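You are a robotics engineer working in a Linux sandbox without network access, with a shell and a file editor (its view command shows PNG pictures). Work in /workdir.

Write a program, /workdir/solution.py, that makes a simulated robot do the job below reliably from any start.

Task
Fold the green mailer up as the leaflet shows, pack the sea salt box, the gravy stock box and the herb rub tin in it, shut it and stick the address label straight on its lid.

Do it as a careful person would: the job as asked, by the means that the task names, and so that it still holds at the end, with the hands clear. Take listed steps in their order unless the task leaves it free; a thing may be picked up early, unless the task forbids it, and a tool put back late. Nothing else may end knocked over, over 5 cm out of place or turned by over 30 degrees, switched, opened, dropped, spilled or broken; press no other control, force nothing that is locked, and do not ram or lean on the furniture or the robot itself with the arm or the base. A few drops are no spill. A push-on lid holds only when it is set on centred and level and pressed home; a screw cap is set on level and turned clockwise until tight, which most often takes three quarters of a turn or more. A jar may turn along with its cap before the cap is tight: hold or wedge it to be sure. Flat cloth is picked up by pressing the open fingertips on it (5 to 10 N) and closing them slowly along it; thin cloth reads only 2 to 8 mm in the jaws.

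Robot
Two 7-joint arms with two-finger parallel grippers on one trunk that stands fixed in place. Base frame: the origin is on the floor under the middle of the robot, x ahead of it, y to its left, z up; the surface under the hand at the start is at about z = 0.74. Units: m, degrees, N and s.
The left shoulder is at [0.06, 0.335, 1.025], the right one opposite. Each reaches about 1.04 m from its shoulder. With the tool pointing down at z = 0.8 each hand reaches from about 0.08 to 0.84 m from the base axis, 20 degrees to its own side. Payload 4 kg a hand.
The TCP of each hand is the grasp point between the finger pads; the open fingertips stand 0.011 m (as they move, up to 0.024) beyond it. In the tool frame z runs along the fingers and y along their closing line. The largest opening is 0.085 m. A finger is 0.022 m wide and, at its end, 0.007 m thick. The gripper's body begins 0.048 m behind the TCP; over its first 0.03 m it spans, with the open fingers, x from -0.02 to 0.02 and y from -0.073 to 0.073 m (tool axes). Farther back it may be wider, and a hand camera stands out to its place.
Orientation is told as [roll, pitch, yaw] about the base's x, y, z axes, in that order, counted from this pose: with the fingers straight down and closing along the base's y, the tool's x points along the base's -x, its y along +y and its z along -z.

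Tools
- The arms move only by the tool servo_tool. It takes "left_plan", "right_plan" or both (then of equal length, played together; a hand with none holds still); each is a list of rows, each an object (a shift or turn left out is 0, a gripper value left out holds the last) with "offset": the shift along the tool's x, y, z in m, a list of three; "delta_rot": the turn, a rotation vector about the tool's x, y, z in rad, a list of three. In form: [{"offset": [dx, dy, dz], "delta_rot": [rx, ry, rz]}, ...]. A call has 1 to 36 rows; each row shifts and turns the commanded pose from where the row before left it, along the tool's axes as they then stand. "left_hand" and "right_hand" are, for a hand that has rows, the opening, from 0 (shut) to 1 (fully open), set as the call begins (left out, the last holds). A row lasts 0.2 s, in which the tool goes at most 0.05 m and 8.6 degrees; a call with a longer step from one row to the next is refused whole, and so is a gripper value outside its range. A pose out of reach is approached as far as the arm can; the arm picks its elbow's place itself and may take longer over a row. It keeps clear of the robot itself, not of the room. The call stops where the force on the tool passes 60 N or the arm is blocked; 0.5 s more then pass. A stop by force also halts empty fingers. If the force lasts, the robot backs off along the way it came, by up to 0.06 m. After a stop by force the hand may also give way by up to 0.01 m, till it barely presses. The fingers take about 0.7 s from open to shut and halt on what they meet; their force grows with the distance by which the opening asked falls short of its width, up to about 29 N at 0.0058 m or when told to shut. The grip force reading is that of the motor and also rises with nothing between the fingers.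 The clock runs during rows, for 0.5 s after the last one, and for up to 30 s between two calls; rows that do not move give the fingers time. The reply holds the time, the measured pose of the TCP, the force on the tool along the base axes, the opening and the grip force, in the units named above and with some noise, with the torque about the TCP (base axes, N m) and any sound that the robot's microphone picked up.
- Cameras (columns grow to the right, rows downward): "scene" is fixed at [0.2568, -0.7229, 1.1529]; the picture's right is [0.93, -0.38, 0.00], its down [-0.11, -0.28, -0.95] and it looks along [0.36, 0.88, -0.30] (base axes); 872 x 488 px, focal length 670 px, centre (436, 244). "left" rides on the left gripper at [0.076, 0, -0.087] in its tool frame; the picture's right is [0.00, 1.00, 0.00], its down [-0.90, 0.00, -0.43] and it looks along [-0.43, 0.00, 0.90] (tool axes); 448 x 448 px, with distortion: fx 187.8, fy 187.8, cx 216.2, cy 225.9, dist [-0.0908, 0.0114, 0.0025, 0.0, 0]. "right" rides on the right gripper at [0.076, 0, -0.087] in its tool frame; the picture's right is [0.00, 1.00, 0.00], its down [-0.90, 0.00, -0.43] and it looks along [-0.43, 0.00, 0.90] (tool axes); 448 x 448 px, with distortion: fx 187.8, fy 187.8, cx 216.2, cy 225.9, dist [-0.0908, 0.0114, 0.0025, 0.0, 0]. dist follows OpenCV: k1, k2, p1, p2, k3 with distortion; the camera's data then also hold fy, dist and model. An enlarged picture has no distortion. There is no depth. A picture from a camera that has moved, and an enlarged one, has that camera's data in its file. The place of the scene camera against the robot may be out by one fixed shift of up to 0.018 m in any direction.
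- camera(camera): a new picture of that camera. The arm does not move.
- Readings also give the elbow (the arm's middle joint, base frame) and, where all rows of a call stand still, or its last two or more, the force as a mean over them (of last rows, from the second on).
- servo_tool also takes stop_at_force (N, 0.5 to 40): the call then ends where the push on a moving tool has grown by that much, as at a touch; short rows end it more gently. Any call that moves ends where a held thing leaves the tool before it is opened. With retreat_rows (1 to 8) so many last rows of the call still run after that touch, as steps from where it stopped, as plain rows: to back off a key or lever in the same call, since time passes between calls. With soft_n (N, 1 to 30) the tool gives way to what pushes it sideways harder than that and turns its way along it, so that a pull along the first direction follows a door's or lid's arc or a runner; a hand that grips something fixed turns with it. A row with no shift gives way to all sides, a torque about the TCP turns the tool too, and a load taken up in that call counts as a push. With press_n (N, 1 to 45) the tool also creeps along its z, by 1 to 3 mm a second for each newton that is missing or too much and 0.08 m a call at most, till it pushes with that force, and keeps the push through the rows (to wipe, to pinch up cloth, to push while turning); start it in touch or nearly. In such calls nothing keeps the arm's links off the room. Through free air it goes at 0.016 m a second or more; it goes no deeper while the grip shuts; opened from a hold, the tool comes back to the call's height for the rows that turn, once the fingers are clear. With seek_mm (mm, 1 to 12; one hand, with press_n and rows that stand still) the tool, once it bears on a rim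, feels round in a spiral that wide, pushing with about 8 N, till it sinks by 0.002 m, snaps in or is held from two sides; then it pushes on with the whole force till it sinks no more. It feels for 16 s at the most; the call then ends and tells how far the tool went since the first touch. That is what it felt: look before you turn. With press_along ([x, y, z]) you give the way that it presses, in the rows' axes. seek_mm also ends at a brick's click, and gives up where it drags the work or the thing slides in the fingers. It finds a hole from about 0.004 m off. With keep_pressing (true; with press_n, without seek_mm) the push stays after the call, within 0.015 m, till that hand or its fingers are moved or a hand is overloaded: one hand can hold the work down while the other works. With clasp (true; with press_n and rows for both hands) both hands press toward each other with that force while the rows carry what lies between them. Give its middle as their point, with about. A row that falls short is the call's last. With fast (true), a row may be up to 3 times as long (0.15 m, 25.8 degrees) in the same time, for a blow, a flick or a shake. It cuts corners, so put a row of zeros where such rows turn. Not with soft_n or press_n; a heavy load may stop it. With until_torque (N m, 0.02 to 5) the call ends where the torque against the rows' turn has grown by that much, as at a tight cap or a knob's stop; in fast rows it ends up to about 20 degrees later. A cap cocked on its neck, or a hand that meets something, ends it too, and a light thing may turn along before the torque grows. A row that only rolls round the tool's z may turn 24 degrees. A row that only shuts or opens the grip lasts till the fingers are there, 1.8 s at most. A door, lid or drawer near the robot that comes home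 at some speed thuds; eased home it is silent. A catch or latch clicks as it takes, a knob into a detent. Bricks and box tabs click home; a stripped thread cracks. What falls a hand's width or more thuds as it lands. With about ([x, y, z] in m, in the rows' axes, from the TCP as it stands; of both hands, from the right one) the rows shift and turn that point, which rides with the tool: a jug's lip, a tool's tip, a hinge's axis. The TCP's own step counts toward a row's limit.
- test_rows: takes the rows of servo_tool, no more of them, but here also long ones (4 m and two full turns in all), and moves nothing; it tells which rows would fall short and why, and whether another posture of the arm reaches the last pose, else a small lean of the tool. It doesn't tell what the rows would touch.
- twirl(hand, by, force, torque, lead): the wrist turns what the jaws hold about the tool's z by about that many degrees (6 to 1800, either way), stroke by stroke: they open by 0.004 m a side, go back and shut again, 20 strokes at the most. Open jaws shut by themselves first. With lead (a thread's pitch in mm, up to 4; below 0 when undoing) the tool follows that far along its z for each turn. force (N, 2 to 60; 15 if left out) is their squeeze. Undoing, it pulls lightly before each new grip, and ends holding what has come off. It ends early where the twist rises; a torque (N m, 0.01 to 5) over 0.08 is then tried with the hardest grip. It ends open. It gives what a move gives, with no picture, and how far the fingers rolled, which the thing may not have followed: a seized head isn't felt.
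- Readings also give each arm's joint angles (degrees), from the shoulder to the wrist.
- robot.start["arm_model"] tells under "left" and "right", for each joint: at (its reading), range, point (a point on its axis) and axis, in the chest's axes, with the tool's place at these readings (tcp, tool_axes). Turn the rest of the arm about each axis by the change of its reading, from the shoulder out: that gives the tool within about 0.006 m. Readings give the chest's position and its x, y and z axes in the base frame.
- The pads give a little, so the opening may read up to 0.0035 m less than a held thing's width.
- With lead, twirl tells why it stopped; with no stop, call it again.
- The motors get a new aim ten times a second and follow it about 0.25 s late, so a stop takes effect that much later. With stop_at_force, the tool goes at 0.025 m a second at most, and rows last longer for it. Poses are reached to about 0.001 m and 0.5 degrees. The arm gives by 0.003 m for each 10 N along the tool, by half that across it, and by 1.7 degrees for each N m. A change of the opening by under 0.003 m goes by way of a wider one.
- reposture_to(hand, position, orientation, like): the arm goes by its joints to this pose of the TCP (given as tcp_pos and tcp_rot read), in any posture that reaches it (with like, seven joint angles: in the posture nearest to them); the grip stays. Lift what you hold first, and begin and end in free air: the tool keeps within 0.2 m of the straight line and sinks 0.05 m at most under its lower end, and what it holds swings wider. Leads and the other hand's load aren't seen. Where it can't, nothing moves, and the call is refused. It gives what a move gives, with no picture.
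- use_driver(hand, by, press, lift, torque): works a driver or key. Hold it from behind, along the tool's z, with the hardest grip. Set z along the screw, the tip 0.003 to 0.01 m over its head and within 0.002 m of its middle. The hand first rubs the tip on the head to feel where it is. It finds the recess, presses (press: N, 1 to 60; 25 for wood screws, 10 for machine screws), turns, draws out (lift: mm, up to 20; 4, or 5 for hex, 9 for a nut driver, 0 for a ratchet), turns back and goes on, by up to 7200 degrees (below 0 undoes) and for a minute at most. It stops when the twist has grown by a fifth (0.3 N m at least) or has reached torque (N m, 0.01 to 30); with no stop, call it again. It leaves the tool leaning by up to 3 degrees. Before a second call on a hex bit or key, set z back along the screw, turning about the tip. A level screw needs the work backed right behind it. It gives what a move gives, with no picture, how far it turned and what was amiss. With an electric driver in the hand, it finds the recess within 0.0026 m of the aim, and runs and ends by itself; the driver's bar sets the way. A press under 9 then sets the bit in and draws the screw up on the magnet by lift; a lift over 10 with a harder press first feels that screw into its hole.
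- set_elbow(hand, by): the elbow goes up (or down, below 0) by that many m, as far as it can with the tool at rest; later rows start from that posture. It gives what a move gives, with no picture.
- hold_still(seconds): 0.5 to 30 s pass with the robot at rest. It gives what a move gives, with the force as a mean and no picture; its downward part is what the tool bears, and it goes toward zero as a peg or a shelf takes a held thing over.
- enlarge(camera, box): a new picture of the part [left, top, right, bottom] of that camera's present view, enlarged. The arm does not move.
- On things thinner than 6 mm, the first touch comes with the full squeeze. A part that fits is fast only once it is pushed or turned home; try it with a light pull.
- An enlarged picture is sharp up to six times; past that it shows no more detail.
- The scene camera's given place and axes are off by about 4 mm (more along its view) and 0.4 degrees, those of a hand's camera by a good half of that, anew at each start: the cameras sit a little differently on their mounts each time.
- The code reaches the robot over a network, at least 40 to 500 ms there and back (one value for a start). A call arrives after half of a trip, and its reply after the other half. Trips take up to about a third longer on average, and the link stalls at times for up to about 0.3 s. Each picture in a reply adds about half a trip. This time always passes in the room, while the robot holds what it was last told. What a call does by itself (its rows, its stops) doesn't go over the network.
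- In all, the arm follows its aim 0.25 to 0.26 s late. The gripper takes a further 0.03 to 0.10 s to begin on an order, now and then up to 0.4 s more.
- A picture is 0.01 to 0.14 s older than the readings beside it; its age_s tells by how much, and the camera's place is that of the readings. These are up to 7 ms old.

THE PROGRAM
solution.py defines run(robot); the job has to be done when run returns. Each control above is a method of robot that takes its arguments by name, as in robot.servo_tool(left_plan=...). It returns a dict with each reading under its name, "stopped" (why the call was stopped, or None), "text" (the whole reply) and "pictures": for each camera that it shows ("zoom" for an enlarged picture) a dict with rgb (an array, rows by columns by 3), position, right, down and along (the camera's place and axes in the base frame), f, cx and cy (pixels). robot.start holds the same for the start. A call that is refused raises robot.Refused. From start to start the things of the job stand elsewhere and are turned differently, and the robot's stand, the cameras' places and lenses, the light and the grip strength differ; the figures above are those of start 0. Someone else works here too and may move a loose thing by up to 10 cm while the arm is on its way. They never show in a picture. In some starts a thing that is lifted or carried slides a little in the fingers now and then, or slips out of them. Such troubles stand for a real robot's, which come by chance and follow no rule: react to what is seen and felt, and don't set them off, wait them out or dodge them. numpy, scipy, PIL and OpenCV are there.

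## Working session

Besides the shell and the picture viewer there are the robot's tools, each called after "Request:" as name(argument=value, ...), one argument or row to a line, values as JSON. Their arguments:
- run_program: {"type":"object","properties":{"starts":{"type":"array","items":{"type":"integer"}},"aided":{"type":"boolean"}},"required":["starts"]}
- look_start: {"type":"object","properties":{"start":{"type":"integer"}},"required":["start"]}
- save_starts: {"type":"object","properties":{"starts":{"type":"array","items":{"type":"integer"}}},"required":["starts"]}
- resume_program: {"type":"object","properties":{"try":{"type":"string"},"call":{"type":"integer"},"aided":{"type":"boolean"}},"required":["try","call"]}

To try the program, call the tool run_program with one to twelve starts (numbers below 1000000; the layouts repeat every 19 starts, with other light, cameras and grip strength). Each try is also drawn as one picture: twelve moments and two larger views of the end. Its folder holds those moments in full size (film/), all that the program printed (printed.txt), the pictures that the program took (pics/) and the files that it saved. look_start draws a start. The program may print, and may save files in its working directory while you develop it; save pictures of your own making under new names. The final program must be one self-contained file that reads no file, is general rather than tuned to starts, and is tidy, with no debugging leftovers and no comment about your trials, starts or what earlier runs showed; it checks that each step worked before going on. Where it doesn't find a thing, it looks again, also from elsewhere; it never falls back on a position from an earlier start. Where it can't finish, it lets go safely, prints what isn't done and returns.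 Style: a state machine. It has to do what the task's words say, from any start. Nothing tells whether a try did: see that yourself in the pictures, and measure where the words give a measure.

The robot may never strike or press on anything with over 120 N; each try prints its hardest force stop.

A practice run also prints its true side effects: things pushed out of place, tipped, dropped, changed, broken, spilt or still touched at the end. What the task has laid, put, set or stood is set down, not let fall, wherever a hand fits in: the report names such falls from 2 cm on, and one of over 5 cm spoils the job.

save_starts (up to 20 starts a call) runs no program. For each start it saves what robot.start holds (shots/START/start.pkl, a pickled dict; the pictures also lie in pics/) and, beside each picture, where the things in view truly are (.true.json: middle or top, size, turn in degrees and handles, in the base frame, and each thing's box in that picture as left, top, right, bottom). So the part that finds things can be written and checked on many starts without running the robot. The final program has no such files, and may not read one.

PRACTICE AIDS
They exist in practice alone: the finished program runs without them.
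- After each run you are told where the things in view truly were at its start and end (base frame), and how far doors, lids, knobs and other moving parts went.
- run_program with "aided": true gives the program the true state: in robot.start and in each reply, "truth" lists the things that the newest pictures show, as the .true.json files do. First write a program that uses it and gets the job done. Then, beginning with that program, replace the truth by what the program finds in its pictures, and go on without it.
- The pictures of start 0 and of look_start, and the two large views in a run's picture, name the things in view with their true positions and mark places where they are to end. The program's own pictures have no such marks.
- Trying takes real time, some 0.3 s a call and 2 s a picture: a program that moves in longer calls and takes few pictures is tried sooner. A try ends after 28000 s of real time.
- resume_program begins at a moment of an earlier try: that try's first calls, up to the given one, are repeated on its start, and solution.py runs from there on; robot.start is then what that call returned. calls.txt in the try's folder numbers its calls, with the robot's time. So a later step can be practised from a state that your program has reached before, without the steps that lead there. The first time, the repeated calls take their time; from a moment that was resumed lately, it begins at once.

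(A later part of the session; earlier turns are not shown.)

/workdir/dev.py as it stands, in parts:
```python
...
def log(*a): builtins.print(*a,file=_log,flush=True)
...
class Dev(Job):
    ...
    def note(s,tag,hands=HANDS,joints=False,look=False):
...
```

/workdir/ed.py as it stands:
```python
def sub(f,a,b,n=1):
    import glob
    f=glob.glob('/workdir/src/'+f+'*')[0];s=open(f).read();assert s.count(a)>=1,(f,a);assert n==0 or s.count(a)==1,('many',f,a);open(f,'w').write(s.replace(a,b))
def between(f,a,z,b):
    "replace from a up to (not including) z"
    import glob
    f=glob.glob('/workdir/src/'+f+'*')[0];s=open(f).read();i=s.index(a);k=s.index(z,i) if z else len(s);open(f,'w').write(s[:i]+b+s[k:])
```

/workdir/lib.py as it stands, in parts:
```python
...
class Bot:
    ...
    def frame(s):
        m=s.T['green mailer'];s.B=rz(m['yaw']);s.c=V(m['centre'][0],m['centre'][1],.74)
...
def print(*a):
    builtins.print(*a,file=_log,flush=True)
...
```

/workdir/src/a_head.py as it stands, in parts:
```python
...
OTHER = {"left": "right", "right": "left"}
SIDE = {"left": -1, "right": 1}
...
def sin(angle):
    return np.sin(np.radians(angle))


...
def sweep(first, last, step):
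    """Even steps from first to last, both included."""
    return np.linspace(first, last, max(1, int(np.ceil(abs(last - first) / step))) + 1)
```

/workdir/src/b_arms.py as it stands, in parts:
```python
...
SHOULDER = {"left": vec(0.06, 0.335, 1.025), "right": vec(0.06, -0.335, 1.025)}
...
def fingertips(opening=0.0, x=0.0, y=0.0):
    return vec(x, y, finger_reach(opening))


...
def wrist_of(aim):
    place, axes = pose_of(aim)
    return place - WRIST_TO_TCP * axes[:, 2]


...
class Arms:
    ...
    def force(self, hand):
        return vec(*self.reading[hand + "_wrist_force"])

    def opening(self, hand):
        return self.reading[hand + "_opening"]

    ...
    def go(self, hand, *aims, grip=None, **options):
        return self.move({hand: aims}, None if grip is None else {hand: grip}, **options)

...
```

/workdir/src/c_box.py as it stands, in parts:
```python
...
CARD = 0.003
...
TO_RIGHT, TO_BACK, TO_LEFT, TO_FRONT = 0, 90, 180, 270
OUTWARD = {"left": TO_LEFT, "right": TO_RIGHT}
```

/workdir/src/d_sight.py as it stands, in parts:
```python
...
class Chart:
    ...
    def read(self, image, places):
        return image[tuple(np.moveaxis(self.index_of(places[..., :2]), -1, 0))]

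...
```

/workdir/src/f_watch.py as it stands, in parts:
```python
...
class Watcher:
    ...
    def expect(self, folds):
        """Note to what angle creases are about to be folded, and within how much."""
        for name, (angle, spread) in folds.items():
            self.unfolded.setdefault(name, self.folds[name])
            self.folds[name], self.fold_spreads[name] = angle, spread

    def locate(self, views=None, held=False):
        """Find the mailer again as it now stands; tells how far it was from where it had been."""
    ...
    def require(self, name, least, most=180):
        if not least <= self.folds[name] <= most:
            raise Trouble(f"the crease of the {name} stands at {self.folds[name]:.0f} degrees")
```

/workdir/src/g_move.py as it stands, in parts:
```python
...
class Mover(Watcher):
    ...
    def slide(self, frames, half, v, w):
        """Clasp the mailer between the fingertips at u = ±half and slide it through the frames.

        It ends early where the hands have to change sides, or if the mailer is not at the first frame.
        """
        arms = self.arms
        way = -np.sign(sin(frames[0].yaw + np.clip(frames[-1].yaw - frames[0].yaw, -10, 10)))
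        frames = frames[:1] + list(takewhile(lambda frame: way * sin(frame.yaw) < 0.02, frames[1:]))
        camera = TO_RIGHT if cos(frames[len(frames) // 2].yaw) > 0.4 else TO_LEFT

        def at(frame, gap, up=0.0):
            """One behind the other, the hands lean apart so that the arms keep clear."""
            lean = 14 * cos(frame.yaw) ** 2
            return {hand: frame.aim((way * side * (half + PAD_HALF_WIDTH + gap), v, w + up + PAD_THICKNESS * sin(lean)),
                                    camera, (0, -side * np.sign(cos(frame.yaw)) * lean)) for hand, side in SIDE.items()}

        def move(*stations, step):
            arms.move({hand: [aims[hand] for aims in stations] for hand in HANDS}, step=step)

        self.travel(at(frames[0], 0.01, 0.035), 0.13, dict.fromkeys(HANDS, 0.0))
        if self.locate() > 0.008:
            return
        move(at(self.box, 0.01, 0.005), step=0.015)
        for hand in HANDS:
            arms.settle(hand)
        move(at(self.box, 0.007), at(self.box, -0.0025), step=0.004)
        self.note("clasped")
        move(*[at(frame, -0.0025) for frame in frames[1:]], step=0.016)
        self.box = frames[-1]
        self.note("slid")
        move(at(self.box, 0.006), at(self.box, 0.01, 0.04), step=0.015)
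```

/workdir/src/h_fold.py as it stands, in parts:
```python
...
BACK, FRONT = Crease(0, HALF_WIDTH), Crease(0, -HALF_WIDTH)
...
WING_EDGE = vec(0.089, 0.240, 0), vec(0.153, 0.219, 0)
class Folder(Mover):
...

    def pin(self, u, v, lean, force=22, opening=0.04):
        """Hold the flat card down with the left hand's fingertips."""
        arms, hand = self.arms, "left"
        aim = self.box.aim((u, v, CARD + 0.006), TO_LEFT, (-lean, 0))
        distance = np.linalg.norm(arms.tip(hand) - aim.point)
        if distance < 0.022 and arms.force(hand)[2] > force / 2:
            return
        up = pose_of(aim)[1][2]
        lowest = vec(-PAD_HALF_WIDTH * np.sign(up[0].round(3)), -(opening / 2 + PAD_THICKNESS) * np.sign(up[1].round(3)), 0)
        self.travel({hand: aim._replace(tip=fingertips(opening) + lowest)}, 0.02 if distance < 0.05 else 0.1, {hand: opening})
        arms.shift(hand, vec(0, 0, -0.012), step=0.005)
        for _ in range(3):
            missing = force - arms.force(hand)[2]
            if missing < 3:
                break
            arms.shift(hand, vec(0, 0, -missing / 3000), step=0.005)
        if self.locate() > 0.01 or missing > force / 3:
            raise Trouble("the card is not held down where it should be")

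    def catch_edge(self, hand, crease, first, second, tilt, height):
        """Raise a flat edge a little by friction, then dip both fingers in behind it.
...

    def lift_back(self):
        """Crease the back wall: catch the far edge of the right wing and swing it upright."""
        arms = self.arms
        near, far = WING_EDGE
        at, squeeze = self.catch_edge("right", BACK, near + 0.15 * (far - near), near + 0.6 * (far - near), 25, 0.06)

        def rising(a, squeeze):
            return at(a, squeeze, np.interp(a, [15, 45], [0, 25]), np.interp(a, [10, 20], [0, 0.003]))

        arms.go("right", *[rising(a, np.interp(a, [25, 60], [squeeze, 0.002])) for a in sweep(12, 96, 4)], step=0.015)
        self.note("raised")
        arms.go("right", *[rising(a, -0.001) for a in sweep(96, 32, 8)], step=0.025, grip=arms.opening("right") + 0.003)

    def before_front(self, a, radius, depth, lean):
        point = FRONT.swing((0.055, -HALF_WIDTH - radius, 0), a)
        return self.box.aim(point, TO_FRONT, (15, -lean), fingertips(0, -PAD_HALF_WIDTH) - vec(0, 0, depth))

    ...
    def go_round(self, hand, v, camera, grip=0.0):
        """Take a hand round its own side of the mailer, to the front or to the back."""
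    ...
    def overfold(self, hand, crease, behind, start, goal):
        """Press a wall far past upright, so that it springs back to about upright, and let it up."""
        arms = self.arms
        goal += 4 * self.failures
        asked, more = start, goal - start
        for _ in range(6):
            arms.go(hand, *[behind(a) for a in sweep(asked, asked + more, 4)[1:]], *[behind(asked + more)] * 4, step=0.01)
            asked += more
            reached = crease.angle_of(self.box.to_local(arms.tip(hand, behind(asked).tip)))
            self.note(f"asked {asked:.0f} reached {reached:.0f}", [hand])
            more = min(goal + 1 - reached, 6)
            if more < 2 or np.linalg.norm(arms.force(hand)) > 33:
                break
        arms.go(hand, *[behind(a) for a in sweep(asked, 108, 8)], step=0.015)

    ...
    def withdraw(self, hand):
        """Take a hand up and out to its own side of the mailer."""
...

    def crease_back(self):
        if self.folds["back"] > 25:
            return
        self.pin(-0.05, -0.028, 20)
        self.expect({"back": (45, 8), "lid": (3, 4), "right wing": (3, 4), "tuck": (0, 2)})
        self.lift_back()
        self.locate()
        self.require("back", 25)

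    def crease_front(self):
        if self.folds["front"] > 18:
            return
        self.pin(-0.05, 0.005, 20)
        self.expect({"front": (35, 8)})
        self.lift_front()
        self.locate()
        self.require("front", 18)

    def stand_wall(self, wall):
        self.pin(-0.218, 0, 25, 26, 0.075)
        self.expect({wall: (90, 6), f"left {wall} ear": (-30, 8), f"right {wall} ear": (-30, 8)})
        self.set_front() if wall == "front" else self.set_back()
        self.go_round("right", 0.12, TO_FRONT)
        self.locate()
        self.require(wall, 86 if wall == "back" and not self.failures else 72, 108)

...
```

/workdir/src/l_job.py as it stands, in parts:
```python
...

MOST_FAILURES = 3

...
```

```bash
cd /workdir && cat src/j_shut.py; sed -n '/== shut the lid/,/== bring/p' runs/068_start45/log.txt | cut -c1-250
```

```text
# ---------------------------------------------------------------------------- shutting

LID_HINGE = vec(0, 0.062, WALL + HINGE_W)
RIM = 0.0765


def ray(angle):
    """A direction across the mailer: 0 is toward the back, 90 up and 180 toward the front."""
    return vec(0, cos(angle), sin(angle))


def on_lid(lid, along, above=0.0):
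    """A point of the lid, where that points along the ray `lid`."""
    return LID_HINGE + along * ray(lid) + above * ray(lid - 90)


def on_tuck(lid, tuck, along, above=0.0):
    """A point of the tuck flap, where that is folded by the angle `tuck`."""
    return on_lid(lid, LID) + along * ray(lid + tuck) + above * ray(lid + tuck - 90)


class Shutter(Packer):
    """Folds the lid's wings and tuck flap and shuts the lid."""

    def lid_angle(self):
        return self.folds["back"] + self.folds["lid"]

    def bear_down(self, hand, force, stiffness):
        """Lower a hand that is on the mailer till it presses with that force; tells how far it went."""
        total = 0
        for _ in range(4):
            missing = force - self.arms.force(hand)[2]
            if missing < 0.25 * force:
                return total
            aim = self.arms.aim(hand)
            drop = min(missing / stiffness, 0.006)
            self.arms.go(hand, *[aim._replace(point=aim.point - vec(0, 0, drop))] * 3)
            total += drop
        raise Trouble("the mailer could not be held down")

    def hold_rim(self, hand, camera, lean):
        """Hold the mailer down by the top of a side wall."""
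        arms, side = self.arms, SIDE[hand]
        up = pose_of(self.box.aim((0, 0, 0), camera, (side * lean, 0)))[1][2]
        tip = fingertips(0, *-np.sign(up[:2].round(2)) * (PAD_HALF_WIDTH, PAD_THICKNESS))

        def at(out, up):
            return self.box.aim((side * (0.0945 + out), -0.03, RIM + up), camera, (side * lean, 0), tip)

        arms.go(hand, at(0.12, 0.04), at(0, 0.008), grip=0.0)
        arms.settle(hand)
        arms.go(hand, at(0, 0.003), *[at(0, -0.003)] * 3, step=0.005)
        self.bear_down(hand, 16, 2200)
        self.note("rim held")

    def leave_rim(self, hand):
        self.arms.shift(hand, vec(0, 0, 0.02), step=0.012)
        self.arms.shift(hand, self.box.axes @ vec(SIDE[hand] * 0.12, 0, 0.03))

    def tuck_hold(self, hand, lid, tuck, out=0.0, sag=0.0):
        """The aim of a level hand that holds the end of the tuck flap."""
        side = SIDE[hand]
        point = on_tuck(lid, tuck, 0.032) + vec(side * (0.062 + out), 0, 0) - sag * ray(lid)
        return self.box.aim(point, 90 - side * (180 - lid - tuck), (side * 90, 0))

    def take_tuck(self, hand, lid, tuck, opening):
        arms = self.arms
        arms.go(hand, self.tuck_hold(hand, lid, tuck, 0.11), self.tuck_hold(hand, lid, tuck, 0.04), grip=opening)
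        arms.settle(hand)
        arms.go(hand, self.tuck_hold(hand, lid, tuck), step=0.02)
        arms.stay(hand, 3, grip=0.0)
        self.note("tuck taken")
        if not 0.001 < arms.opening(hand) < 0.008:
            raise Trouble("the tuck flap is not in the hand")

    def leave_tuck(self, hand):
        self.arms.stay(hand, 2, grip=0.022)
        self.arms.shift(hand, self.box.axes @ vec(SIDE[hand] * 0.12, 0, 0))

    def fold_wing(self, hand, lid):
        """Push a wing round till it nearly lies on the lid."""
        arms, box, side = self.arms, self.box, SIDE[hand]
        outward, inward = vec(side, 0, 0), ray(lid + 90)

        def at(a, radius=0.05):
            normal = sin(a) * outward - cos(a) * inward
            point = on_lid(lid, 0.062) + WING_HINGE * outward + radius * (cos(a) * outward + sin(a) * inward)
            point += (HINGE_W + PAD_HALF_WIDTH * abs(cos(a))) * normal
            return box.aim(point, TO_BACK, (side * 80, np.interp(a, [0, 90, 170], [10, 0, -16])))

        arms.go(hand, at(-15, 0.14), at(-30, 0.06), grip=0.0)
        arms.settle(hand)
        arms.go(hand, *[at(a) for a in sweep(-25, 172, 12)], step=0.012)
        self.note("wing pushed")
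        arms.go(hand, *[at(a) for a in sweep(172, 70, 15)], at(70)._replace(point=at(70).point + box.axes @ outward * 0.1), step=0.02)
        self.note("wing folded")

    def fold_flaps(self):
        arms = self.arms
        self.hold_rim("right", TO_FRONT, 25)
        if self.locate() > 0.01:
            raise Trouble("the mailer has moved")
        self.change_posture("left", LEVEL)
        self.take_tuck("left", self.lid_angle(), self.folds["tuck"], 0.075)
        creasing = [self.tuck_hold("left", 90, f, sag=0.002) for f in sweep(self.folds["tuck"], 115, 8)]
        self.expect({"tuck": (55, 5), "lid": (90 - self.folds["back"], 4), "left wing": (87, 6), "right wing": (87, 6)})
        arms.go("left", *creasing)
        self.note("rolled")
        arms.go("left", *[self.tuck_hold("left", 90, f) for f in sweep(115, 55, 8)])
        self.bear_down("left", 9, 1500)
        self.leave_rim("right")
        self.change_posture("right", LEVEL)
        self.note("borne")
        self.fold_wing("right", 90)
        self.take_tuck("right", 90, 55, 0.022)
        self.bear_down("right", 9, 1500)
        self.leave_tuck("left")
        self.note("swapped")
        self.fold_wing("left", 90)
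        self.locate(held=True)
        for hand in HANDS:
            self.require(hand + " wing", 72)

    def astride(self, lid, tuck, clear=0.0):
        """The right hand with one fingertip on the lid and one on the tuck flap, and its opening."""
        back = on_lid(lid, LID - 0.048, HINGE_W + clear)
        front = on_tuck(lid, tuck, np.interp(tuck, [62, 110], [0.036, 0.025]), HINGE_W + clear)
        opening = np.linalg.norm(back - front)
        lean = np.degrees(np.arctan2(front[2] - back[2], back[1] - front[1]))
        return self.box.aim((back + front) / 2, TO_RIGHT, (0, lean), fingertips(opening)), opening

    def shut_lid(self):
        arms, box = self.arms, self.box
        if self.folds["lid"] > 85:
            return
        if self.failures:
            self.change_posture("left", LEVEL)
        self.hold_rim("left", 25, 82)
        start = 90
        if self.failures:
            self.locate()
            start = min(self.lid_angle(), 145)
            self.change_posture("right", LEVEL)
            self.take_tuck("right", start, self.folds["tuck"], 0.05)
        self.expect({"lid": (90, 3), "back": (90, 2), "tuck": (88, 2), "left wing": (90, 1), "right wing": (90, 1)})
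        arms.go("right", *[self.tuck_hold("right", a, np.interp(a, [90, 145], [55, 65])) for a in sweep(start, 145, 3)], step=0.012)
        self.note("lid 145")
        arms.go("right", *[self.tuck_hold("right", a, 62) for a in sweep(145, 120, 5)], step=0.02)
        self.leave_tuck("right")
        self.note("let go")
        self.change_posture("right", UPRIGHT)
        aim, opening = self.astride(138, 62, 0.004)

        def nearing(lid, along):
            return aim._replace(point=aim.point + box.axes @ (on_lid(lid, along) - on_lid(138, LID - 0.048)))

        arms.go("right", box.aim((0.15, 0, 0.28), TO_RIGHT), nearing(105, LID + 0.04), grip=opening)
        arms.settle("right")
        arms.go("right", *[nearing(a, np.interp(a, [108, 138], [LID - 0.012, LID - 0.048])) for a in sweep(108, 138, 4)], step=0.012)
        self.note("astride")
        for tuck in (78, 94, 110):
            aim, opening = self.astride(138, tuck)
            arms.go("right", aim, aim, grip=opening)
        self.note("tucked")
        arms.go("right", *[self.astride(a, 110)[0] for a in sweep(138, 165, 2)], step=0.005)
        self.note("lid 165")

        def pressing(lid, lean):
            tip = fingertips(0.075, y=-0.075 / 2)
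            return box.aim(on_lid(lid, LID - 0.048, HINGE_W), TO_RIGHT, (0, lean), tip)

        arms.go("right", pressing(165, -15), pressing(165, -5), grip=0.075, step=0.008)
        self.note("opened")
        arms.go("right", *[pressing(a, 0) for a in sweep(165, 184, 2.5)], *[pressing(184, 0)] * 2, step=0.005)
        self.note("lid 184", ["right"])
        arms.shift("right", vec(0, 0, 0.06), step=0.012)
        arms.shift("right", box.axes @ vec(0.2, 0, 0))
        self.leave_rim("left")
        self.locate()
        self.require("lid", 85)
== shut the lid #451 t751 real1294
TROUBLE the mailer could not be held down
   at #458 l[-98,-31,64] F[-8,-2,6] o0 [-51,80,-34,114,-43,50,138] r[61,36,207] F[2,1,9] o3 [-3,58,-3,110,-87,88,43] box[3,1,1] y0 t0 B=91 F=90 L=-3 T=58 lbe~90 lfe~90 rbe=90 rfe~90 lo=90 lt=81 li=98 ro~90 rt=87 ri=93 lw=88 rw=89
  loc #473 s0.62 n1 e[-1,1],0.4 moved[2,-1] rt81/87 ri98/93
== shut the lid #473 t794 real1367
   rim held #479 l[-92,-31,87] F[-3,2,17] o0 r[278,-21,152] F[0,0,0] o18
  loc #482 s0.65 n1 e[-1,1],0.2 moved[1,1] rt81/87
   tuck taken #487 l[-92,-32,87] F[-2,2,17] o0 r[63,41,206] F[0,0,-1] o3
   lid 145 #488 l[-92,-32,87] F[-1,1,16] o0 r[63,-63,125] F[4,-1,2] o3
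   let go #491 l[-92,-32,87] F[-2,1,17] o0 r[185,-31,174] F[0,0,0] o22
   astride #495 l[-92,-33,87] F[-2,2,16] o0 r[-1,-22,133] F[1,0,2] o78
   tucked #498 l[-92,-33,87] F[-2,0,17] o0 r[-1,-11,124] F[0,1,2] o49
   lid 165 #499 l[-92,-33,87] F[0,1,17] o0 r[-1,-26,87] F[-2,-1,4] o49
   opened #500 l[-92,-33,87] F[0,1,17] o0 r[-1,-40,89] F[2,1,2] o76
   lid 184 #501 r[-1,-42,73] F[1,1,5] o76
  loc #508 s0.78 n1 e[-1,0],-0.1 moved[3,0] B90/91 L87/91 T84/? lw90/89 rw90/89 rt81/87 ri98/93
== bring the mailer within reach of the label #508 t867 real1481
```

```bash
cd /workdir && sed -n "/== fold the lid/,/TROUBLE/p" runs/068_start45/log.txt | cut -c1-200; for d in runs/067_* runs/068_*; do echo "${d: -11} $(sed -n "/== fold the lid/,/lid 145/p" $d/log.txt | grep -E 'loc #|rim held' | tail -2 | sed -E 's/.*(s0.[0-9]+) n[0-9]+ (e\S+) (moved\S+).*/\1 \2 \3/; s/.*held #[0-9]+ (l\S+ F\S+).*/\1/' | tr '\n' ' ')"; done; cat src/i_pack.py
```

```text
== fold the lid's flaps #416 t681 real1157
   rim held #421 l[-279,-30,133] F[0,0,1] o85 r[87,-30,75] F[-2,-3,14] o0
  loc #424 s0.65 n1 e[0,1],0.5 moved[2,1] L3/-5 rt81/87
   tuck taken #429 l[-62,62,221] F[0,1,0] o3 r[86,-30,75] F[0,-3,14] o0
   rolled #430 l[-62,30,175] F[-2,-1,5] o3 r[86,-30,75] F[-1,-2,15] o0
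   borne #436 l[-61,36,207] F[-4,2,12] o3 r[200,31,310] F[0,0,0] o0
   wing pushed #438 l[-61,36,207] F[-2,2,12] o3 r[40,42,135] F[2,-3,0] o0
   wing folded #439 l[-61,36,207] F[-3,0,12] o3 r[209,16,135] F[0,-2,0] o0
   tuck taken #442 l[-60,36,208] F[-3,1,12] o3 r[61,35,208] F[2,0,0] o3
   swapped #445 l[-184,35,202] F[-1,0,0] o22 r[61,37,208] F[3,0,9] o3
   wing pushed #447 l[-39,41,133] F[-1,-1,1] o0 r[61,36,207] F[2,1,8] o3
   wing folded #448 l[-212,15,136] F[0,0,0] o0 r[61,36,207] F[1,1,8] o3
  loc #451 s0.68 n1 e[-1,2],-0.4 moved[3,0] L-3/-3 T60/58 lw89/88 rw87/89 rt81/87 ri98/93
== shut the lid #451 t751 real1294
TROUBLE the mailer could not be held down
067_start19 s0.64 e[0,0],-0.2 moved[0,0] l[-92,-32,87] F[0,3,17] 
067_start20 s0.64 e[2,1],-0.1 moved[1,-2] l[-92,-31,87] F[0,1,12] 
067_start22 s0.74 e[-1,1],0.2 moved[1,0] l[-92,-31,87] F[0,4,15] 
067_start25 s0.69 e[2,1],-0.0 moved[1,-2] l[-92,-31,87] F[-3,-1,15] 
067_start26 
067_start27 s0.76 e[-1,0],-0.3 moved[0,0] l[-92,-32,87] F[-1,1,14] 
067_start29 s0.73 e[2,-1],-0.0 moved[-1,-2] l[-90,-30,87] F[-1,0,13] 
067_start31 s0.59 e[2,-2],0.2 moved[-2,-2] l[-93,-32,87] F[-1,1,12] 
067_start33 s0.62 e[-1,-1],0.4 moved[-1,1] l[-93,-31,88] F[-1,1,15] 
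067_start34 s0.67 e[1,3],0.4 moved[3,-2] l[-92,-30,87] F[0,1,13] 
067_start35 s0.66 e[1,-1],0.1 moved[-1,-1] l[-93,-32,87] F[0,3,16] 
067_start36 s0.66 e[1,2],0.2 moved[3,-1] l[-92,-32,87] F[-1,2,17] 
068_start21 s0.71 e[0,1],-0.3 moved[1,0] l[-92,-32,87] F[0,1,13] 
068_start23 s0.60 e[0,1],-0.1 moved[1,-1] l[-92,-32,87] F[-1,1,12] 
068_start24 
068_start28 s0.68 e[1,3],0.3 moved[3,-1] l[-93,-33,85] F[-2,4,16] 
068_start30 s0.72 e[1,0],0.2 moved[0,-1] l[-92,-31,87] F[-2,-1,14] 
068_start32 s0.54 e[2,0],-0.2 moved[0,-3] l[-92,-30,87] F[-1,2,16] 
068_start37 s0.68 e[1,2],0.0 moved[2,-2] l[-92,-31,87] F[-2,2,13] 
068_start39 
068_start45 l[-92,-31,87] F[-3,2,17] s0.65 e[-1,1],0.2 moved[1,1] 
068_start46 s0.76 e[0,0],-0.2 moved[0,0] l[-92,-32,87] F[0,1,12] 
068_start58 s0.65 e[1,0],-0.6 moved[0,-1] l[-91,-33,87] F[-2,0,12] 
068_start64 s0.72 e[0,0],0.3 moved[1,-1] l[-93,-31,87] F[-1,2,14] 


# ---------------------------------------------------------------------------- packing

class Packer(Folder):
    """Sets the goods side by side on the mailer's floor."""

    def over_box(self, point, lean=(0, 0), tip=None, turned=0):
        """An aim of the left hand with its camera to the front, the wrist turned the long way round."""
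        aim = self.box.aim(point, TO_FRONT, lean, tip)
        return aim._replace(yaw=aim.yaw - 360 + turned)

    def beside_box(self, lean=0, tip=None):
        return self.over_box((-0.28, -0.03, 0.12), (0, -lean), tip, 90)

    def put_in(self, good, lean):
        arms, tip = self.arms, fingertips(good.width)
        u, v = good.place

        def at(w, v=v):
            return self.over_box((u, v - good.hold_at, w + CARD), (0, -lean), tip)

        arms.go("left", self.beside_box(lean, tip), blend(self.beside_box(lean, tip), at(0.115, -0.02), 0.5))
        self.locate()
        arms.go("left", at(0.115, -0.02), at(0.083, 0))
        arms.settle("left")
        arms.go("left", at(0.05), step=0.02)
        self.set_down(good, at)
        if good.push_to is not None:
            side = np.sign(good.push_to)

            def behind(u, w, clear=0.0):
                return self.over_box((u - side * (good.width / 2 + PAD_THICKNESS + clear), v, w), (side * -4, -lean))

            arms.go("left", *[behind(u, 0.04, 0.008)] * 3, grip=0.0, step=0.015)
            if not arms.go("left", behind(u, 0.016, 0.006), step=0.005, stop_at_force=5):
                arms.go("left", behind(good.push_to, 0.016), step=0.005, stop_at_force=5)
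            self.note("pushed", ["left"])
            arms.shift("left", self.box.axes @ vec(-side * 0.006, 0, 0.014))
        arms.go("left", at(0.068, 0), at(0.115, -0.02))

    def is_inside(self, good):
        """Look into the mailer from above for a good."""
        self.arms.go("left", *[self.over_box((0, -0.02, 0.12))] * 2, grip=FULL_OPENING)
        views = self.look()
        self.locate(views)
        chart = self.table.chart
        floor = chart.paint([MAILER.outlines(state_of(self.box, self.folds.values()))[0]])
        shown = floor * (chart.votes(views[:1], good.shape.colour, self.z + CARD + good.height) > 0)
        area = cv2.morphologyEx(shown, cv2.MORPH_OPEN, np.ones((3, 3))).sum() * chart.cell ** 2
        self.note(f"area {area * 1e4:.0f}", [])
        self.arms.go("left", self.beside_box())
        return area > 0.6 * good.width * good.height

    def pack(self, good):
        for hand in HANDS:
            if abs(self.box.to_local(self.arms.tip(hand))[0]) < 0.2:
                self.withdraw(hand)
        self.arms.go("left", self.beside_box())
        if self.failures and self.is_inside(good):
            return
        grasp = self.pick(good, self.packing_leans(good))
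        if not grasp:
            self.park(good, self.box.to_base(FINGER_ROOM))
            grasp = self.pick(good, self.packing_leans(good))
        if not grasp:
            raise Trouble(f"the {good.name} cannot be taken so that it goes in")
        self.put_in(good, grasp.lean)
        if not self.is_inside(good):
            raise Trouble(f"the {good.name} is not in the mailer")
```

```bash
cd /workdir && for r in 068_start64 068_start45 068_start21; do echo $r; sed -n "/== pack the sea/,/== fold the lid/p" runs/$r/log.txt | grep -vE 'loc #' | sed -E "s/np.float64//; s/ \[[-0-9,]+\] r\[.*box/ box/; s/ (B|F|L|T|lbe|lfe|rbe|rfe|lo|lt|li|ro|rt|ri|lw|rw)[=~]-?[0-9]+//g" | cut -c1-150; done
```

```text
068_start64
== pack the sea salt box #238 t428 real859
  saw sea s #245 ('[458,409,740]', 14, 'box', '[-348,31]') ('e', '[-2,0]', (-0.1)) False
  saw sea s #249 ('[458,409,740]', 14, 'box', '[-348,31]') ('e', '[-2,0]', (-0.1)) False
   gripped #252 l[-348,31,8] F[1,-2,3] o46
   >> 254 heard: thud | stopped in row 18 (left hand): the held thing left the tool; the commanded pose is now the measured one
TROUBLE the sea salt box slipped out of the hand
   at #255 l[-203,-27,115] F[0,0,-1] o0 box[1,0,1] y-0 t0
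== pack the sea salt box #269 t491 real925
   area 0 #274
  saw sea s #279 ('[401,340,740]', 95, 'box', '[-281,-28]') ('e', '[-2,0]', (0.3)) False
  saw sea s #283 ('[402,339,740]', 95, 'box', '[-280,-27]') ('e', '[-1,-1]', (0.2)) False
   gripped #286 l[-281,-26,7] F[1,-1,0] o46
   >> 288 heard: thud | stopped in row 29 (left hand): the held thing left the tool; the commanded pose is now the measured one
TROUBLE the sea salt box slipped out of the hand
   at #289 l[-148,-23,117] F[0,0,1] o0 box[1,0,1] y-0 t0
== pack the sea salt box #303 t560 real1012
   area 0 #308
  saw sea s #313 ('[406,252,740]', 63, 'box', '[-192,-25]') ('e', '[0,0]', (1.0)) False
  saw sea s #317 ('[405,251,740]', 62, 'box', '[-192,-26]') ('e', '[-1,-1]', (-0.1)) False
   gripped #320 l[-191,-26,9] F[0,1,1] o46
   down #328 l[-16,4,12] F[-1,0,4] o46
   pushed #333 l[-24,4,17] F[-1,0,0] o0
   area 34 #339
== pack the herb rub tin #340 t621 real1098
  saw herb  #345 ('[598,327,740]', 0, 'box', '[-263,168]') ('e', '[-1,0]', (89.0)) False
  saw herb  #349 ('[597,326,740]', 0, 'box', '[-262,168]') ('e', '[-2,-1]', (89.0)) False
   gripped #352 l[-263,170,8] F[-1,-1,1] o52
   down #360 l[19,23,11] F[0,-1,3] o52
   pushed #365 l[18,23,16] F[-1,0,0] o0
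   area 27 #371
== pack the gravy stock box #372 t667 real1166
  saw gravy #377 ('[751,368,740]', 18, 'box', '[-300,322]') ('e', '[-1,0]', (-0.2)) False
  saw gravy #381 ('[751,367,740]', 18, 'box', '[-300,322]') ('e', '[-1,-1]', (-0.4)) False
   gripped #384 l[-303,337,7] F[1,-1,1] o40
   >> 386 stopped in row 10 (left hand): the held thing left the tool; the commanded pose is now the measured one
TROUBLE the gravy stock box slipped out of the hand
   at #387 l[-286,114,86] F[1,0,0] o0 box[1,0,1] y-0 t0
== pack the gravy stock box #401 t712 real1220
   area 0 #406
  saw gravy #411 ('[642,364,740]', 166, 'box', '[-299,214]') ('e', '[-1,0]', (-0.3)) False
  saw gravy #415 ('[643,364,740]', 166, 'box', '[-299,215]') ('e', '[0,0]', (0.1)) False
   gripped #418 l[-303,201,9] F[0,0,0] o40
   >> 420 stopped in row 14 (left hand): the held thing left the tool; the commanded pose is now the measured one
TROUBLE the gravy stock box slipped out of the hand
   at #421 l[-294,115,66] F[1,0,1] o0 box[1,0,1] y-0 t0
== pack the gravy stock box #435 t769 real1288
   area 0 #440
  saw gravy #445 ('[580,347,740]', 108, 'box', '[-283,152]') ('e', '[-1,0]', (0.6)) False
  saw gravy #449 ('[580,346,740]', 107, 'box', '[-282,152]') ('e', '[-1,-1]', (0.4)) False
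   gripped #452 l[-296,148,8] F[0,-1,1] o40
   down #460 l[1,-10,11] F[0,0,0] o40
   area 32 #467
== fold the lid's flaps #468 t827 real1350
068_start45
== pack the sea salt box #250 t430 real823
  saw sea s #257 ('[458,409,740]', 14, 'box', '[-346,34]') ('e', '[-2,0]', (-0.3)) False
  saw sea s #261 ('[459,409,740]', 14, 'box', '[-346,36]') ('e', '[-1,0]', (-0.1)) False
   gripped #264 l[-347,35,8] F[0,0,-1] o46
   >> 266 stopped in row 14 (left hand): the held thing left the tool; the commanded pose is now the measured one
TROUBLE the sea salt box slipped out of the hand
   at #267 l[-285,-24,111] F[0,-1,1] o0 box[2,1,1] y-1 t0
== pack the sea salt box #281 t487 real889
   area 0 #286
  saw sea s #291 ('[422,368,740]', 134, 'box', '[-306,-3]') ('e', '[0,-1]', (0.2)) False
  saw sea s #295 ('[398,297,740]', 133, 'box', '[-236,-28]') ('e', '[-1,-1]', (-0.9)) False
  saw sea s #299 ('[398,298,740]', 134, 'box', '[-237,-28]') ('e', '[-1,0]', (-0.1)) False
   gripped #302 l[-237,-28,9] F[0,0,0] o46
   down #310 l[-17,4,12] F[0,1,0] o46
   pushed #315 l[-23,3,18] F[1,0,0] o0
   area 36 #321
== pack the herb rub tin #322 t549 real978
  saw herb  #327 ('[595,331,740]', 0, 'box', '[-264,169]') ('e', '[-1,1]', (-88.0)) False
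  saw herb  #331 ('[595,330,740]', 0, 'box', '[-264,169]') ('e', '[-1,0]', (-88.0)) False
   gripped #334 l[-264,169,7] F[0,-1,0] o52
   >> 336 stopped in row 9 (left hand): the held thing left the tool; the commanded pose is now the measured one
TROUBLE the herb rub tin slipped out of the hand
   at #337 l[-268,111,56] F[-1,0,0] o0 box[2,1,1] y-1 t0
== pack the herb rub tin #351 t590 real1029
   area 0 #356
  saw herb  #361 ('[568,331,740]', 0, 'box', '[-265,142]') ('e', '[-1,1]', (-69.0)) False
  saw herb  #365 ('[568,331,740]', 0, 'box', '[-265,142]') ('e', '[-1,1]', (-69.0)) False
   gripped #368 l[-266,143,7] F[0,0,0] o52
   down #376 l[20,24,10] F[0,1,2] o52
   pushed #381 l[20,23,17] F[0,0,0] o0
   area 28 #387
== pack the gravy stock box #388 t647 real1107
  saw gravy #393 ('[751,368,740]', 17, 'box', '[-297,326]') ('e', '[-1,1]', (-0.5)) False
  saw gravy #397 ('[751,368,740]', 18, 'box', '[-297,326]') ('e', '[-1,1]', (-0.2)) False
   gripped #400 l[-302,341,9] F[0,-1,-1] o40
   down #408 l[2,-10,15] F[0,0,-1] o40
   area 30 #415
== fold the lid's flaps #416 t681 real1157
068_start21
== pack the sea salt box #208 t367 real754
  saw sea s #215 ('[394,418,740]', 15, 'box', '[-370,13]') ('e', '[0,-2]', (-0.0)) False
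  saw sea s #219 ('[394,418,740]', 15, 'box', '[-370,13]') ('e', '[0,-2]', (0.1)) False
   gripped #222 l[-370,13,8] F[-1,0,0] o46
   down #231 l[-16,5,11] F[0,0,1] o46
   pushed #236 l[-23,5,16] F[0,1,0] o0
   area 33 #242
== pack the herb rub tin #243 t424 real817
  saw herb  #248 ('[619,332,740]', 0, 'box', '[-281,239]') ('e', '[0,-1]', (29.0)) False
  saw herb  #252 ('[620,332,740]', 0, 'box', '[-281,239]') ('e', '[1,-1]', (29.0)) False
   gripped #255 l[-280,239,8] F[1,-1,1] o51
   down #263 l[18,20,8] F[0,0,0] o51
   pushed #268 l[20,20,16] F[0,0,1] o0
   area 28 #274
== pack the gravy stock box #275 t468 real868
  saw gravy #280 ('[493,379,740]', 147, 'box', '[-330,113]') ('e', '[0,-1]', (-0.0)) False
  saw gravy #284 ('[493,379,740]', 147, 'box', '[-330,113]') ('e', '[0,-1]', (0.1)) False
   gripped #287 l[-338,101,9] F[0,-1,2] o40
   >> 289 heard: thud | stopped in row 35 (left hand): the held thing left the tool; the commanded pose is now the measured one
TROUBLE the gravy stock box slipped out of the hand
   at #290 l[-196,-31,117] F[1,1,1] o0 box[0,1,1] y0 t0
== pack the gravy stock box #304 t524 real933
   area 0 #309
  saw gravy #314 None None ([0.352, 0.342, 0.748], True)
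  saw gravy #324 ('[352,341,740]', 96, 'box', '[-293,-27]') ('e', '[0,-1]', (-0.1)) False
   gripped #327 l[-308,-28,8] F[0,0,0] o40
   down #335 l[2,-10,15] F[0,0,1] o40
   area 30 #342
== fold the lid's flaps #343 t586 real1020
```

```bash
cd /workdir && sed -n '50,62p' runs/068_start39/calls.txt; grep -E '^(4[89]|5[0-9]) ' runs/068_start39/joints.txt; for r in runs/067_* runs/068_*; do python3 - $r <<'E'
import sys,re
L=open(sys.argv[1]+'/log.txt').read()
m=re.search(r'== crease the back wall #(\d+).*\n  loc #(\d+)',L)
if m: print(int(m[2])-int(m[1]),end=' ')
E
done
```

```text
50 81.7 s camera
51 82.0 s camera
52 83.7 s servo_tool
53 87.3 s servo_tool
54 88.5 s servo_tool
55 90.1 s servo_tool
56 91.7 s servo_tool
57 93.0 s servo_tool
58 93.1 s camera
59 93.4 s camera
60 93.6 s camera
61 94.0 s camera
62 94.2 s enlarge
49 servo [2,37,20,54,-12,91,15] 1.36 [9,37,25,55,-15,91,11] 1.36 slide the blank to the table's edge
52 servo [2,37,20,54,-12,91,15] 1.36 [9,37,25,55,-15,91,11] 1.36 crease the back wall
53 servo [29,42,18,111,-58,38,-56] 1.33 [9,37,25,55,-15,91,11] 1.36 crease the back wall
54 servo [28,43,17,110,-58,37,-55] 1.33 [9,37,25,55,-15,91,11] 1.36 crease the back wall
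55 servo [29,43,18,110,-59,38,-54] 1.33 [9,37,25,55,-15,91,11] 1.36 crease the back wall
56 servo [28,44,17,110,-60,37,-53] 1.33 [9,37,25,55,-15,91,11] 1.36 crease the back wall
57 servo [28,44,18,110,-59,38,-54] 1.33 [9,37,25,55,-15,91,11] 1.36 crease the back wall
8 8 7 8 7 7 7 7 7 8 8 7 7 8 8 7 7 9 8 8 7 7 
```

```bash
cd /workdir && cat ed.py && python3 - <<'E'
from ed import *
sub('g_',"""        frames = frames[:1] + list(takewhile(lambda frame: way * sin(frame.yaw) < 0.02, frames[1:]))
""","""        limit = 0.02 + max(0, way * sin(frames[0].yaw))
        frames = list(takewhile(lambda frame: way * sin(frame.yaw) < limit, frames))
""")
sub('g_',"""        move(*[at(frame, -0.0025) for frame in frames[1:]], step=0.016)
""","""        move(*[at(frame, -0.0025) for frame in frames[1:] or frames], step=0.016)
""")
sub('h_','''    def pin(self, u, v, lean, force=22, opening=0.04):
        """Hold the flat card down with the left hand's fingertips."""
        arms, hand = self.arms, "left"
        aim = self.box.aim((u, v, CARD + 0.006), TO_LEFT, (-lean, 0))
''','''    def pin(self, hand, out, v, lean, force=22, opening=0.04):
        """Hold the flat card down with the fingertips, that far out on the hand's own side."""
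        arms, side = self.arms, SIDE[hand]
        aim = self.box.aim((side * out, v, CARD + 0.006), OUTWARD[hand], (side * lean, 0))
''')
sub('h_',"""        if self.locate() > 0.01 or missing > force / 3:
""","""        if self.locate() > 0.01 or arms.force(hand)[2] < force / 2:
""")
between('h_','    def lift_back(self):','    def before_front','''    def lift_back(self, hand):
        """Crease the back wall: catch the far edge of a wing and swing it upright."""
        arms, side = self.arms, SIDE[hand]
        near, far = np.array(WING_EDGE) * (side, 1, 1)
        at, squeeze = self.catch_edge(hand, BACK, near + 0.15 * (far - near), near + 0.6 * (far - near), 25, 0.06)

        def rising(a, squeeze):
            return at(a, squeeze, np.interp(a, [15, 45], [0, 25]), np.interp(a, [10, 20], [0, 0.003]))

        arms.go(hand, *[rising(a, np.interp(a, [25, 60], [squeeze, 0.002])) for a in sweep(12, 96, 4)], step=0.015)
        self.note("raised")
        arms.go(hand, *[rising(a, -0.001) for a in sweep(96, 32, 8)], step=0.025, grip=arms.opening(hand) + 0.003)

''')
between('h_','    def crease_back(self):','    def crease_front','''    def crease_back(self):
        if self.folds["back"] > 25:
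            return
        reach = {hand: np.linalg.norm(wrist_of(self.box.aim(WING_EDGE[0] * (side * 1.2, 1, 1), TO_BACK)) - SHOULDER[hand])
                 for hand, side in SIDE.items()}
        hand = "right" if reach["right"] < max(0.7, reach["left"]) else "left"
        self.pin(OTHER[hand], 0.05, -0.028, 20)
        self.expect({"back": (45, 8), "lid": (3, 4), f"{hand} wing": (3, 4), "tuck": (0, 2)})
        self.lift_back(hand)
        if hand == "left":
            self.go_round("left", 0, TO_LEFT, 0.04)
            self.withdraw("right")
        self.locate()
        self.require("back", 25)

''')
sub('h_','self.pin(-0.05, 0.005, 20)','self.pin("left", 0.05, 0.005, 20)')
import glob
f=glob.glob('src/h_*')[0];s=open(f).read().replace('self.pin(-0.218,','self.pin("left", 0.218,').replace('goal += 4 * self.failures','goal += 4 * min(self.failures, 2)');open(f,'w').write(s)
sub('j_','(0.0945 + out)','(0.0938 + out)')
sub('l_','MOST_FAILURES = 3','MOST_FAILURES = 5')
E
grep -n "failures" src/*.py | grep -v l_job; sed -n '/def locate/,$p' src/f_watch.py; grep -n "VANTAGES" -A6 src/f_watch.py | head -30
```

```text
def sub(f,a,b,n=1):
    import glob
    f=glob.glob('/workdir/src/'+f+'*')[0];s=open(f).read();assert s.count(a)>=1,(f,a);assert n==0 or s.count(a)==1,('many',f,a);open(f,'w').write(s.replace(a,b))
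def between(f,a,z,b):
    "replace from a up to (not including) z"
    import glob
    f=glob.glob('/workdir/src/'+f+'*')[0];s=open(f).read();i=s.index(a);k=s.index(z,i) if z else len(s);open(f,'w').write(s[:i]+b+s[k:])
src/f_watch.py:29:        self.failures = 0       # how often the present step has failed
src/h_fold.py:161:        goal += 4 * min(self.failures, 2)
src/h_fold.py:318:        self.require(wall, 86 if wall == "back" and not self.failures else 72, 108)
src/i_pack.py:60:        if self.failures and self.is_inside(good):
src/j_shut.py:138:        if self.failures:
src/j_shut.py:142:        if self.failures:
src/k_label.py:151:        arms.go("left", place.aim((-0.12, 0, 0.11 + 0.02 * self.failures), TO_LEFT - 20 * self.failures, (-15, 0)), grip=FULL_OPENING)
    def locate(self, views=None, held=False):
        """Find the mailer again as it now stands; tells how far it was from where it had been."""
        views = views or self.look()
        free = vec(0.006, 0.006, 0, 2) * (0.02 if held else 1)
        spread = vec(*free, *self.fold_spreads.values())
        rough = vec(*free, *[self.fold_spreads[name] * (name in self.unfolded) for name in CREASES])
        expected = state_of(self.box, self.folds.values())
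        shifts = [(0, 0)] if held else [(0, 0), (0, 0)] + [(0.07 * cos(a), 0.07 * sin(a)) for a in range(0, 360, 60)]
        results = []
        for shift in shifts:
            state = expected.copy()
            state[:2] += shift
            if results:
                state = MAILER.fit_roughly(state, vec(0.03, 0.03, 0, 8, *[0] * len(CREASES)), views)
            for name, before in self.unfolded.items():
                low, high = sorted((before, self.folds[name]))
                state = MAILER.scan(state, 4 + CREASES.index(name), sweep(low - 10, high + 10, 8), views)
            results.append(MAILER.fit(MAILER.fit_roughly(state, rough, views), spread, views))
            if results[-1][2] > 0.6:
                break
        state, doubt, share = max(results, key=lambda result: result[2])
        state, doubt, share = self.checked(state, doubt, share, len(results))
        if share < GOOD_MATCH:
            raise Trouble("the mailer is not to be seen as it should be")
        self.box, self.unfolded = frame_of(state), {}
        for name, angle, spread in zip(CREASES, state[4:], doubt[4:]):
            self.folds[name], self.fold_spreads[name] = angle, spread and min(np.hypot(spread, 4), 12)
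        return np.linalg.norm(state[:2] - expected[:2]) + 0.003 * abs(wrap(state[3] - expected[3]))

    def fix(self, folds):
        """Note creases that are held at a known angle."""
        for name, angle in folds.items():
            self.folds[name], self.fold_spreads[name] = angle, 0
            self.unfolded.pop(name, None)

    def require(self, name, least, most=180):
        if not least <= self.folds[name] <= most:
            raise Trouble(f"the crease of the {name} stands at {self.folds[name]:.0f} degrees")
8:VANTAGES = [{"left": BASE.aim((*left, 1.03), camera), "right": BASE.aim((*right, 1.03), camera)}
9-            for left, right, camera in (((0.52, 0.34), (0.52, -0.04), 90), ((0.5, 0.27), (0.5, -0.15), 0),
10-                                        ((0.62, 0.4), (0.62, -0.35), 0), ((0.42, 0.2), (0.42, -0.3), 150))]
11-FACING_THE_ROBOT = range(-138, -41, 6)
12-GOOD_MATCH = 0.5
13-
14-
--
50:        for vantage in VANTAGES[first:] + VANTAGES[:first]:
51-            self.arms.rise(HANDS, 1.03)
52-            self.arms.move({hand: [aim] for hand, aim in vantage.items()}, dict.fromkeys(HANDS, FULL_OPENING))
53-            views = views + self.look(HANDS if views else CAMERAS)
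54-            yield views
55-
56-    def find(self, shape, views, z, spread, yaws, where, plane=0.0, rim=None):
```

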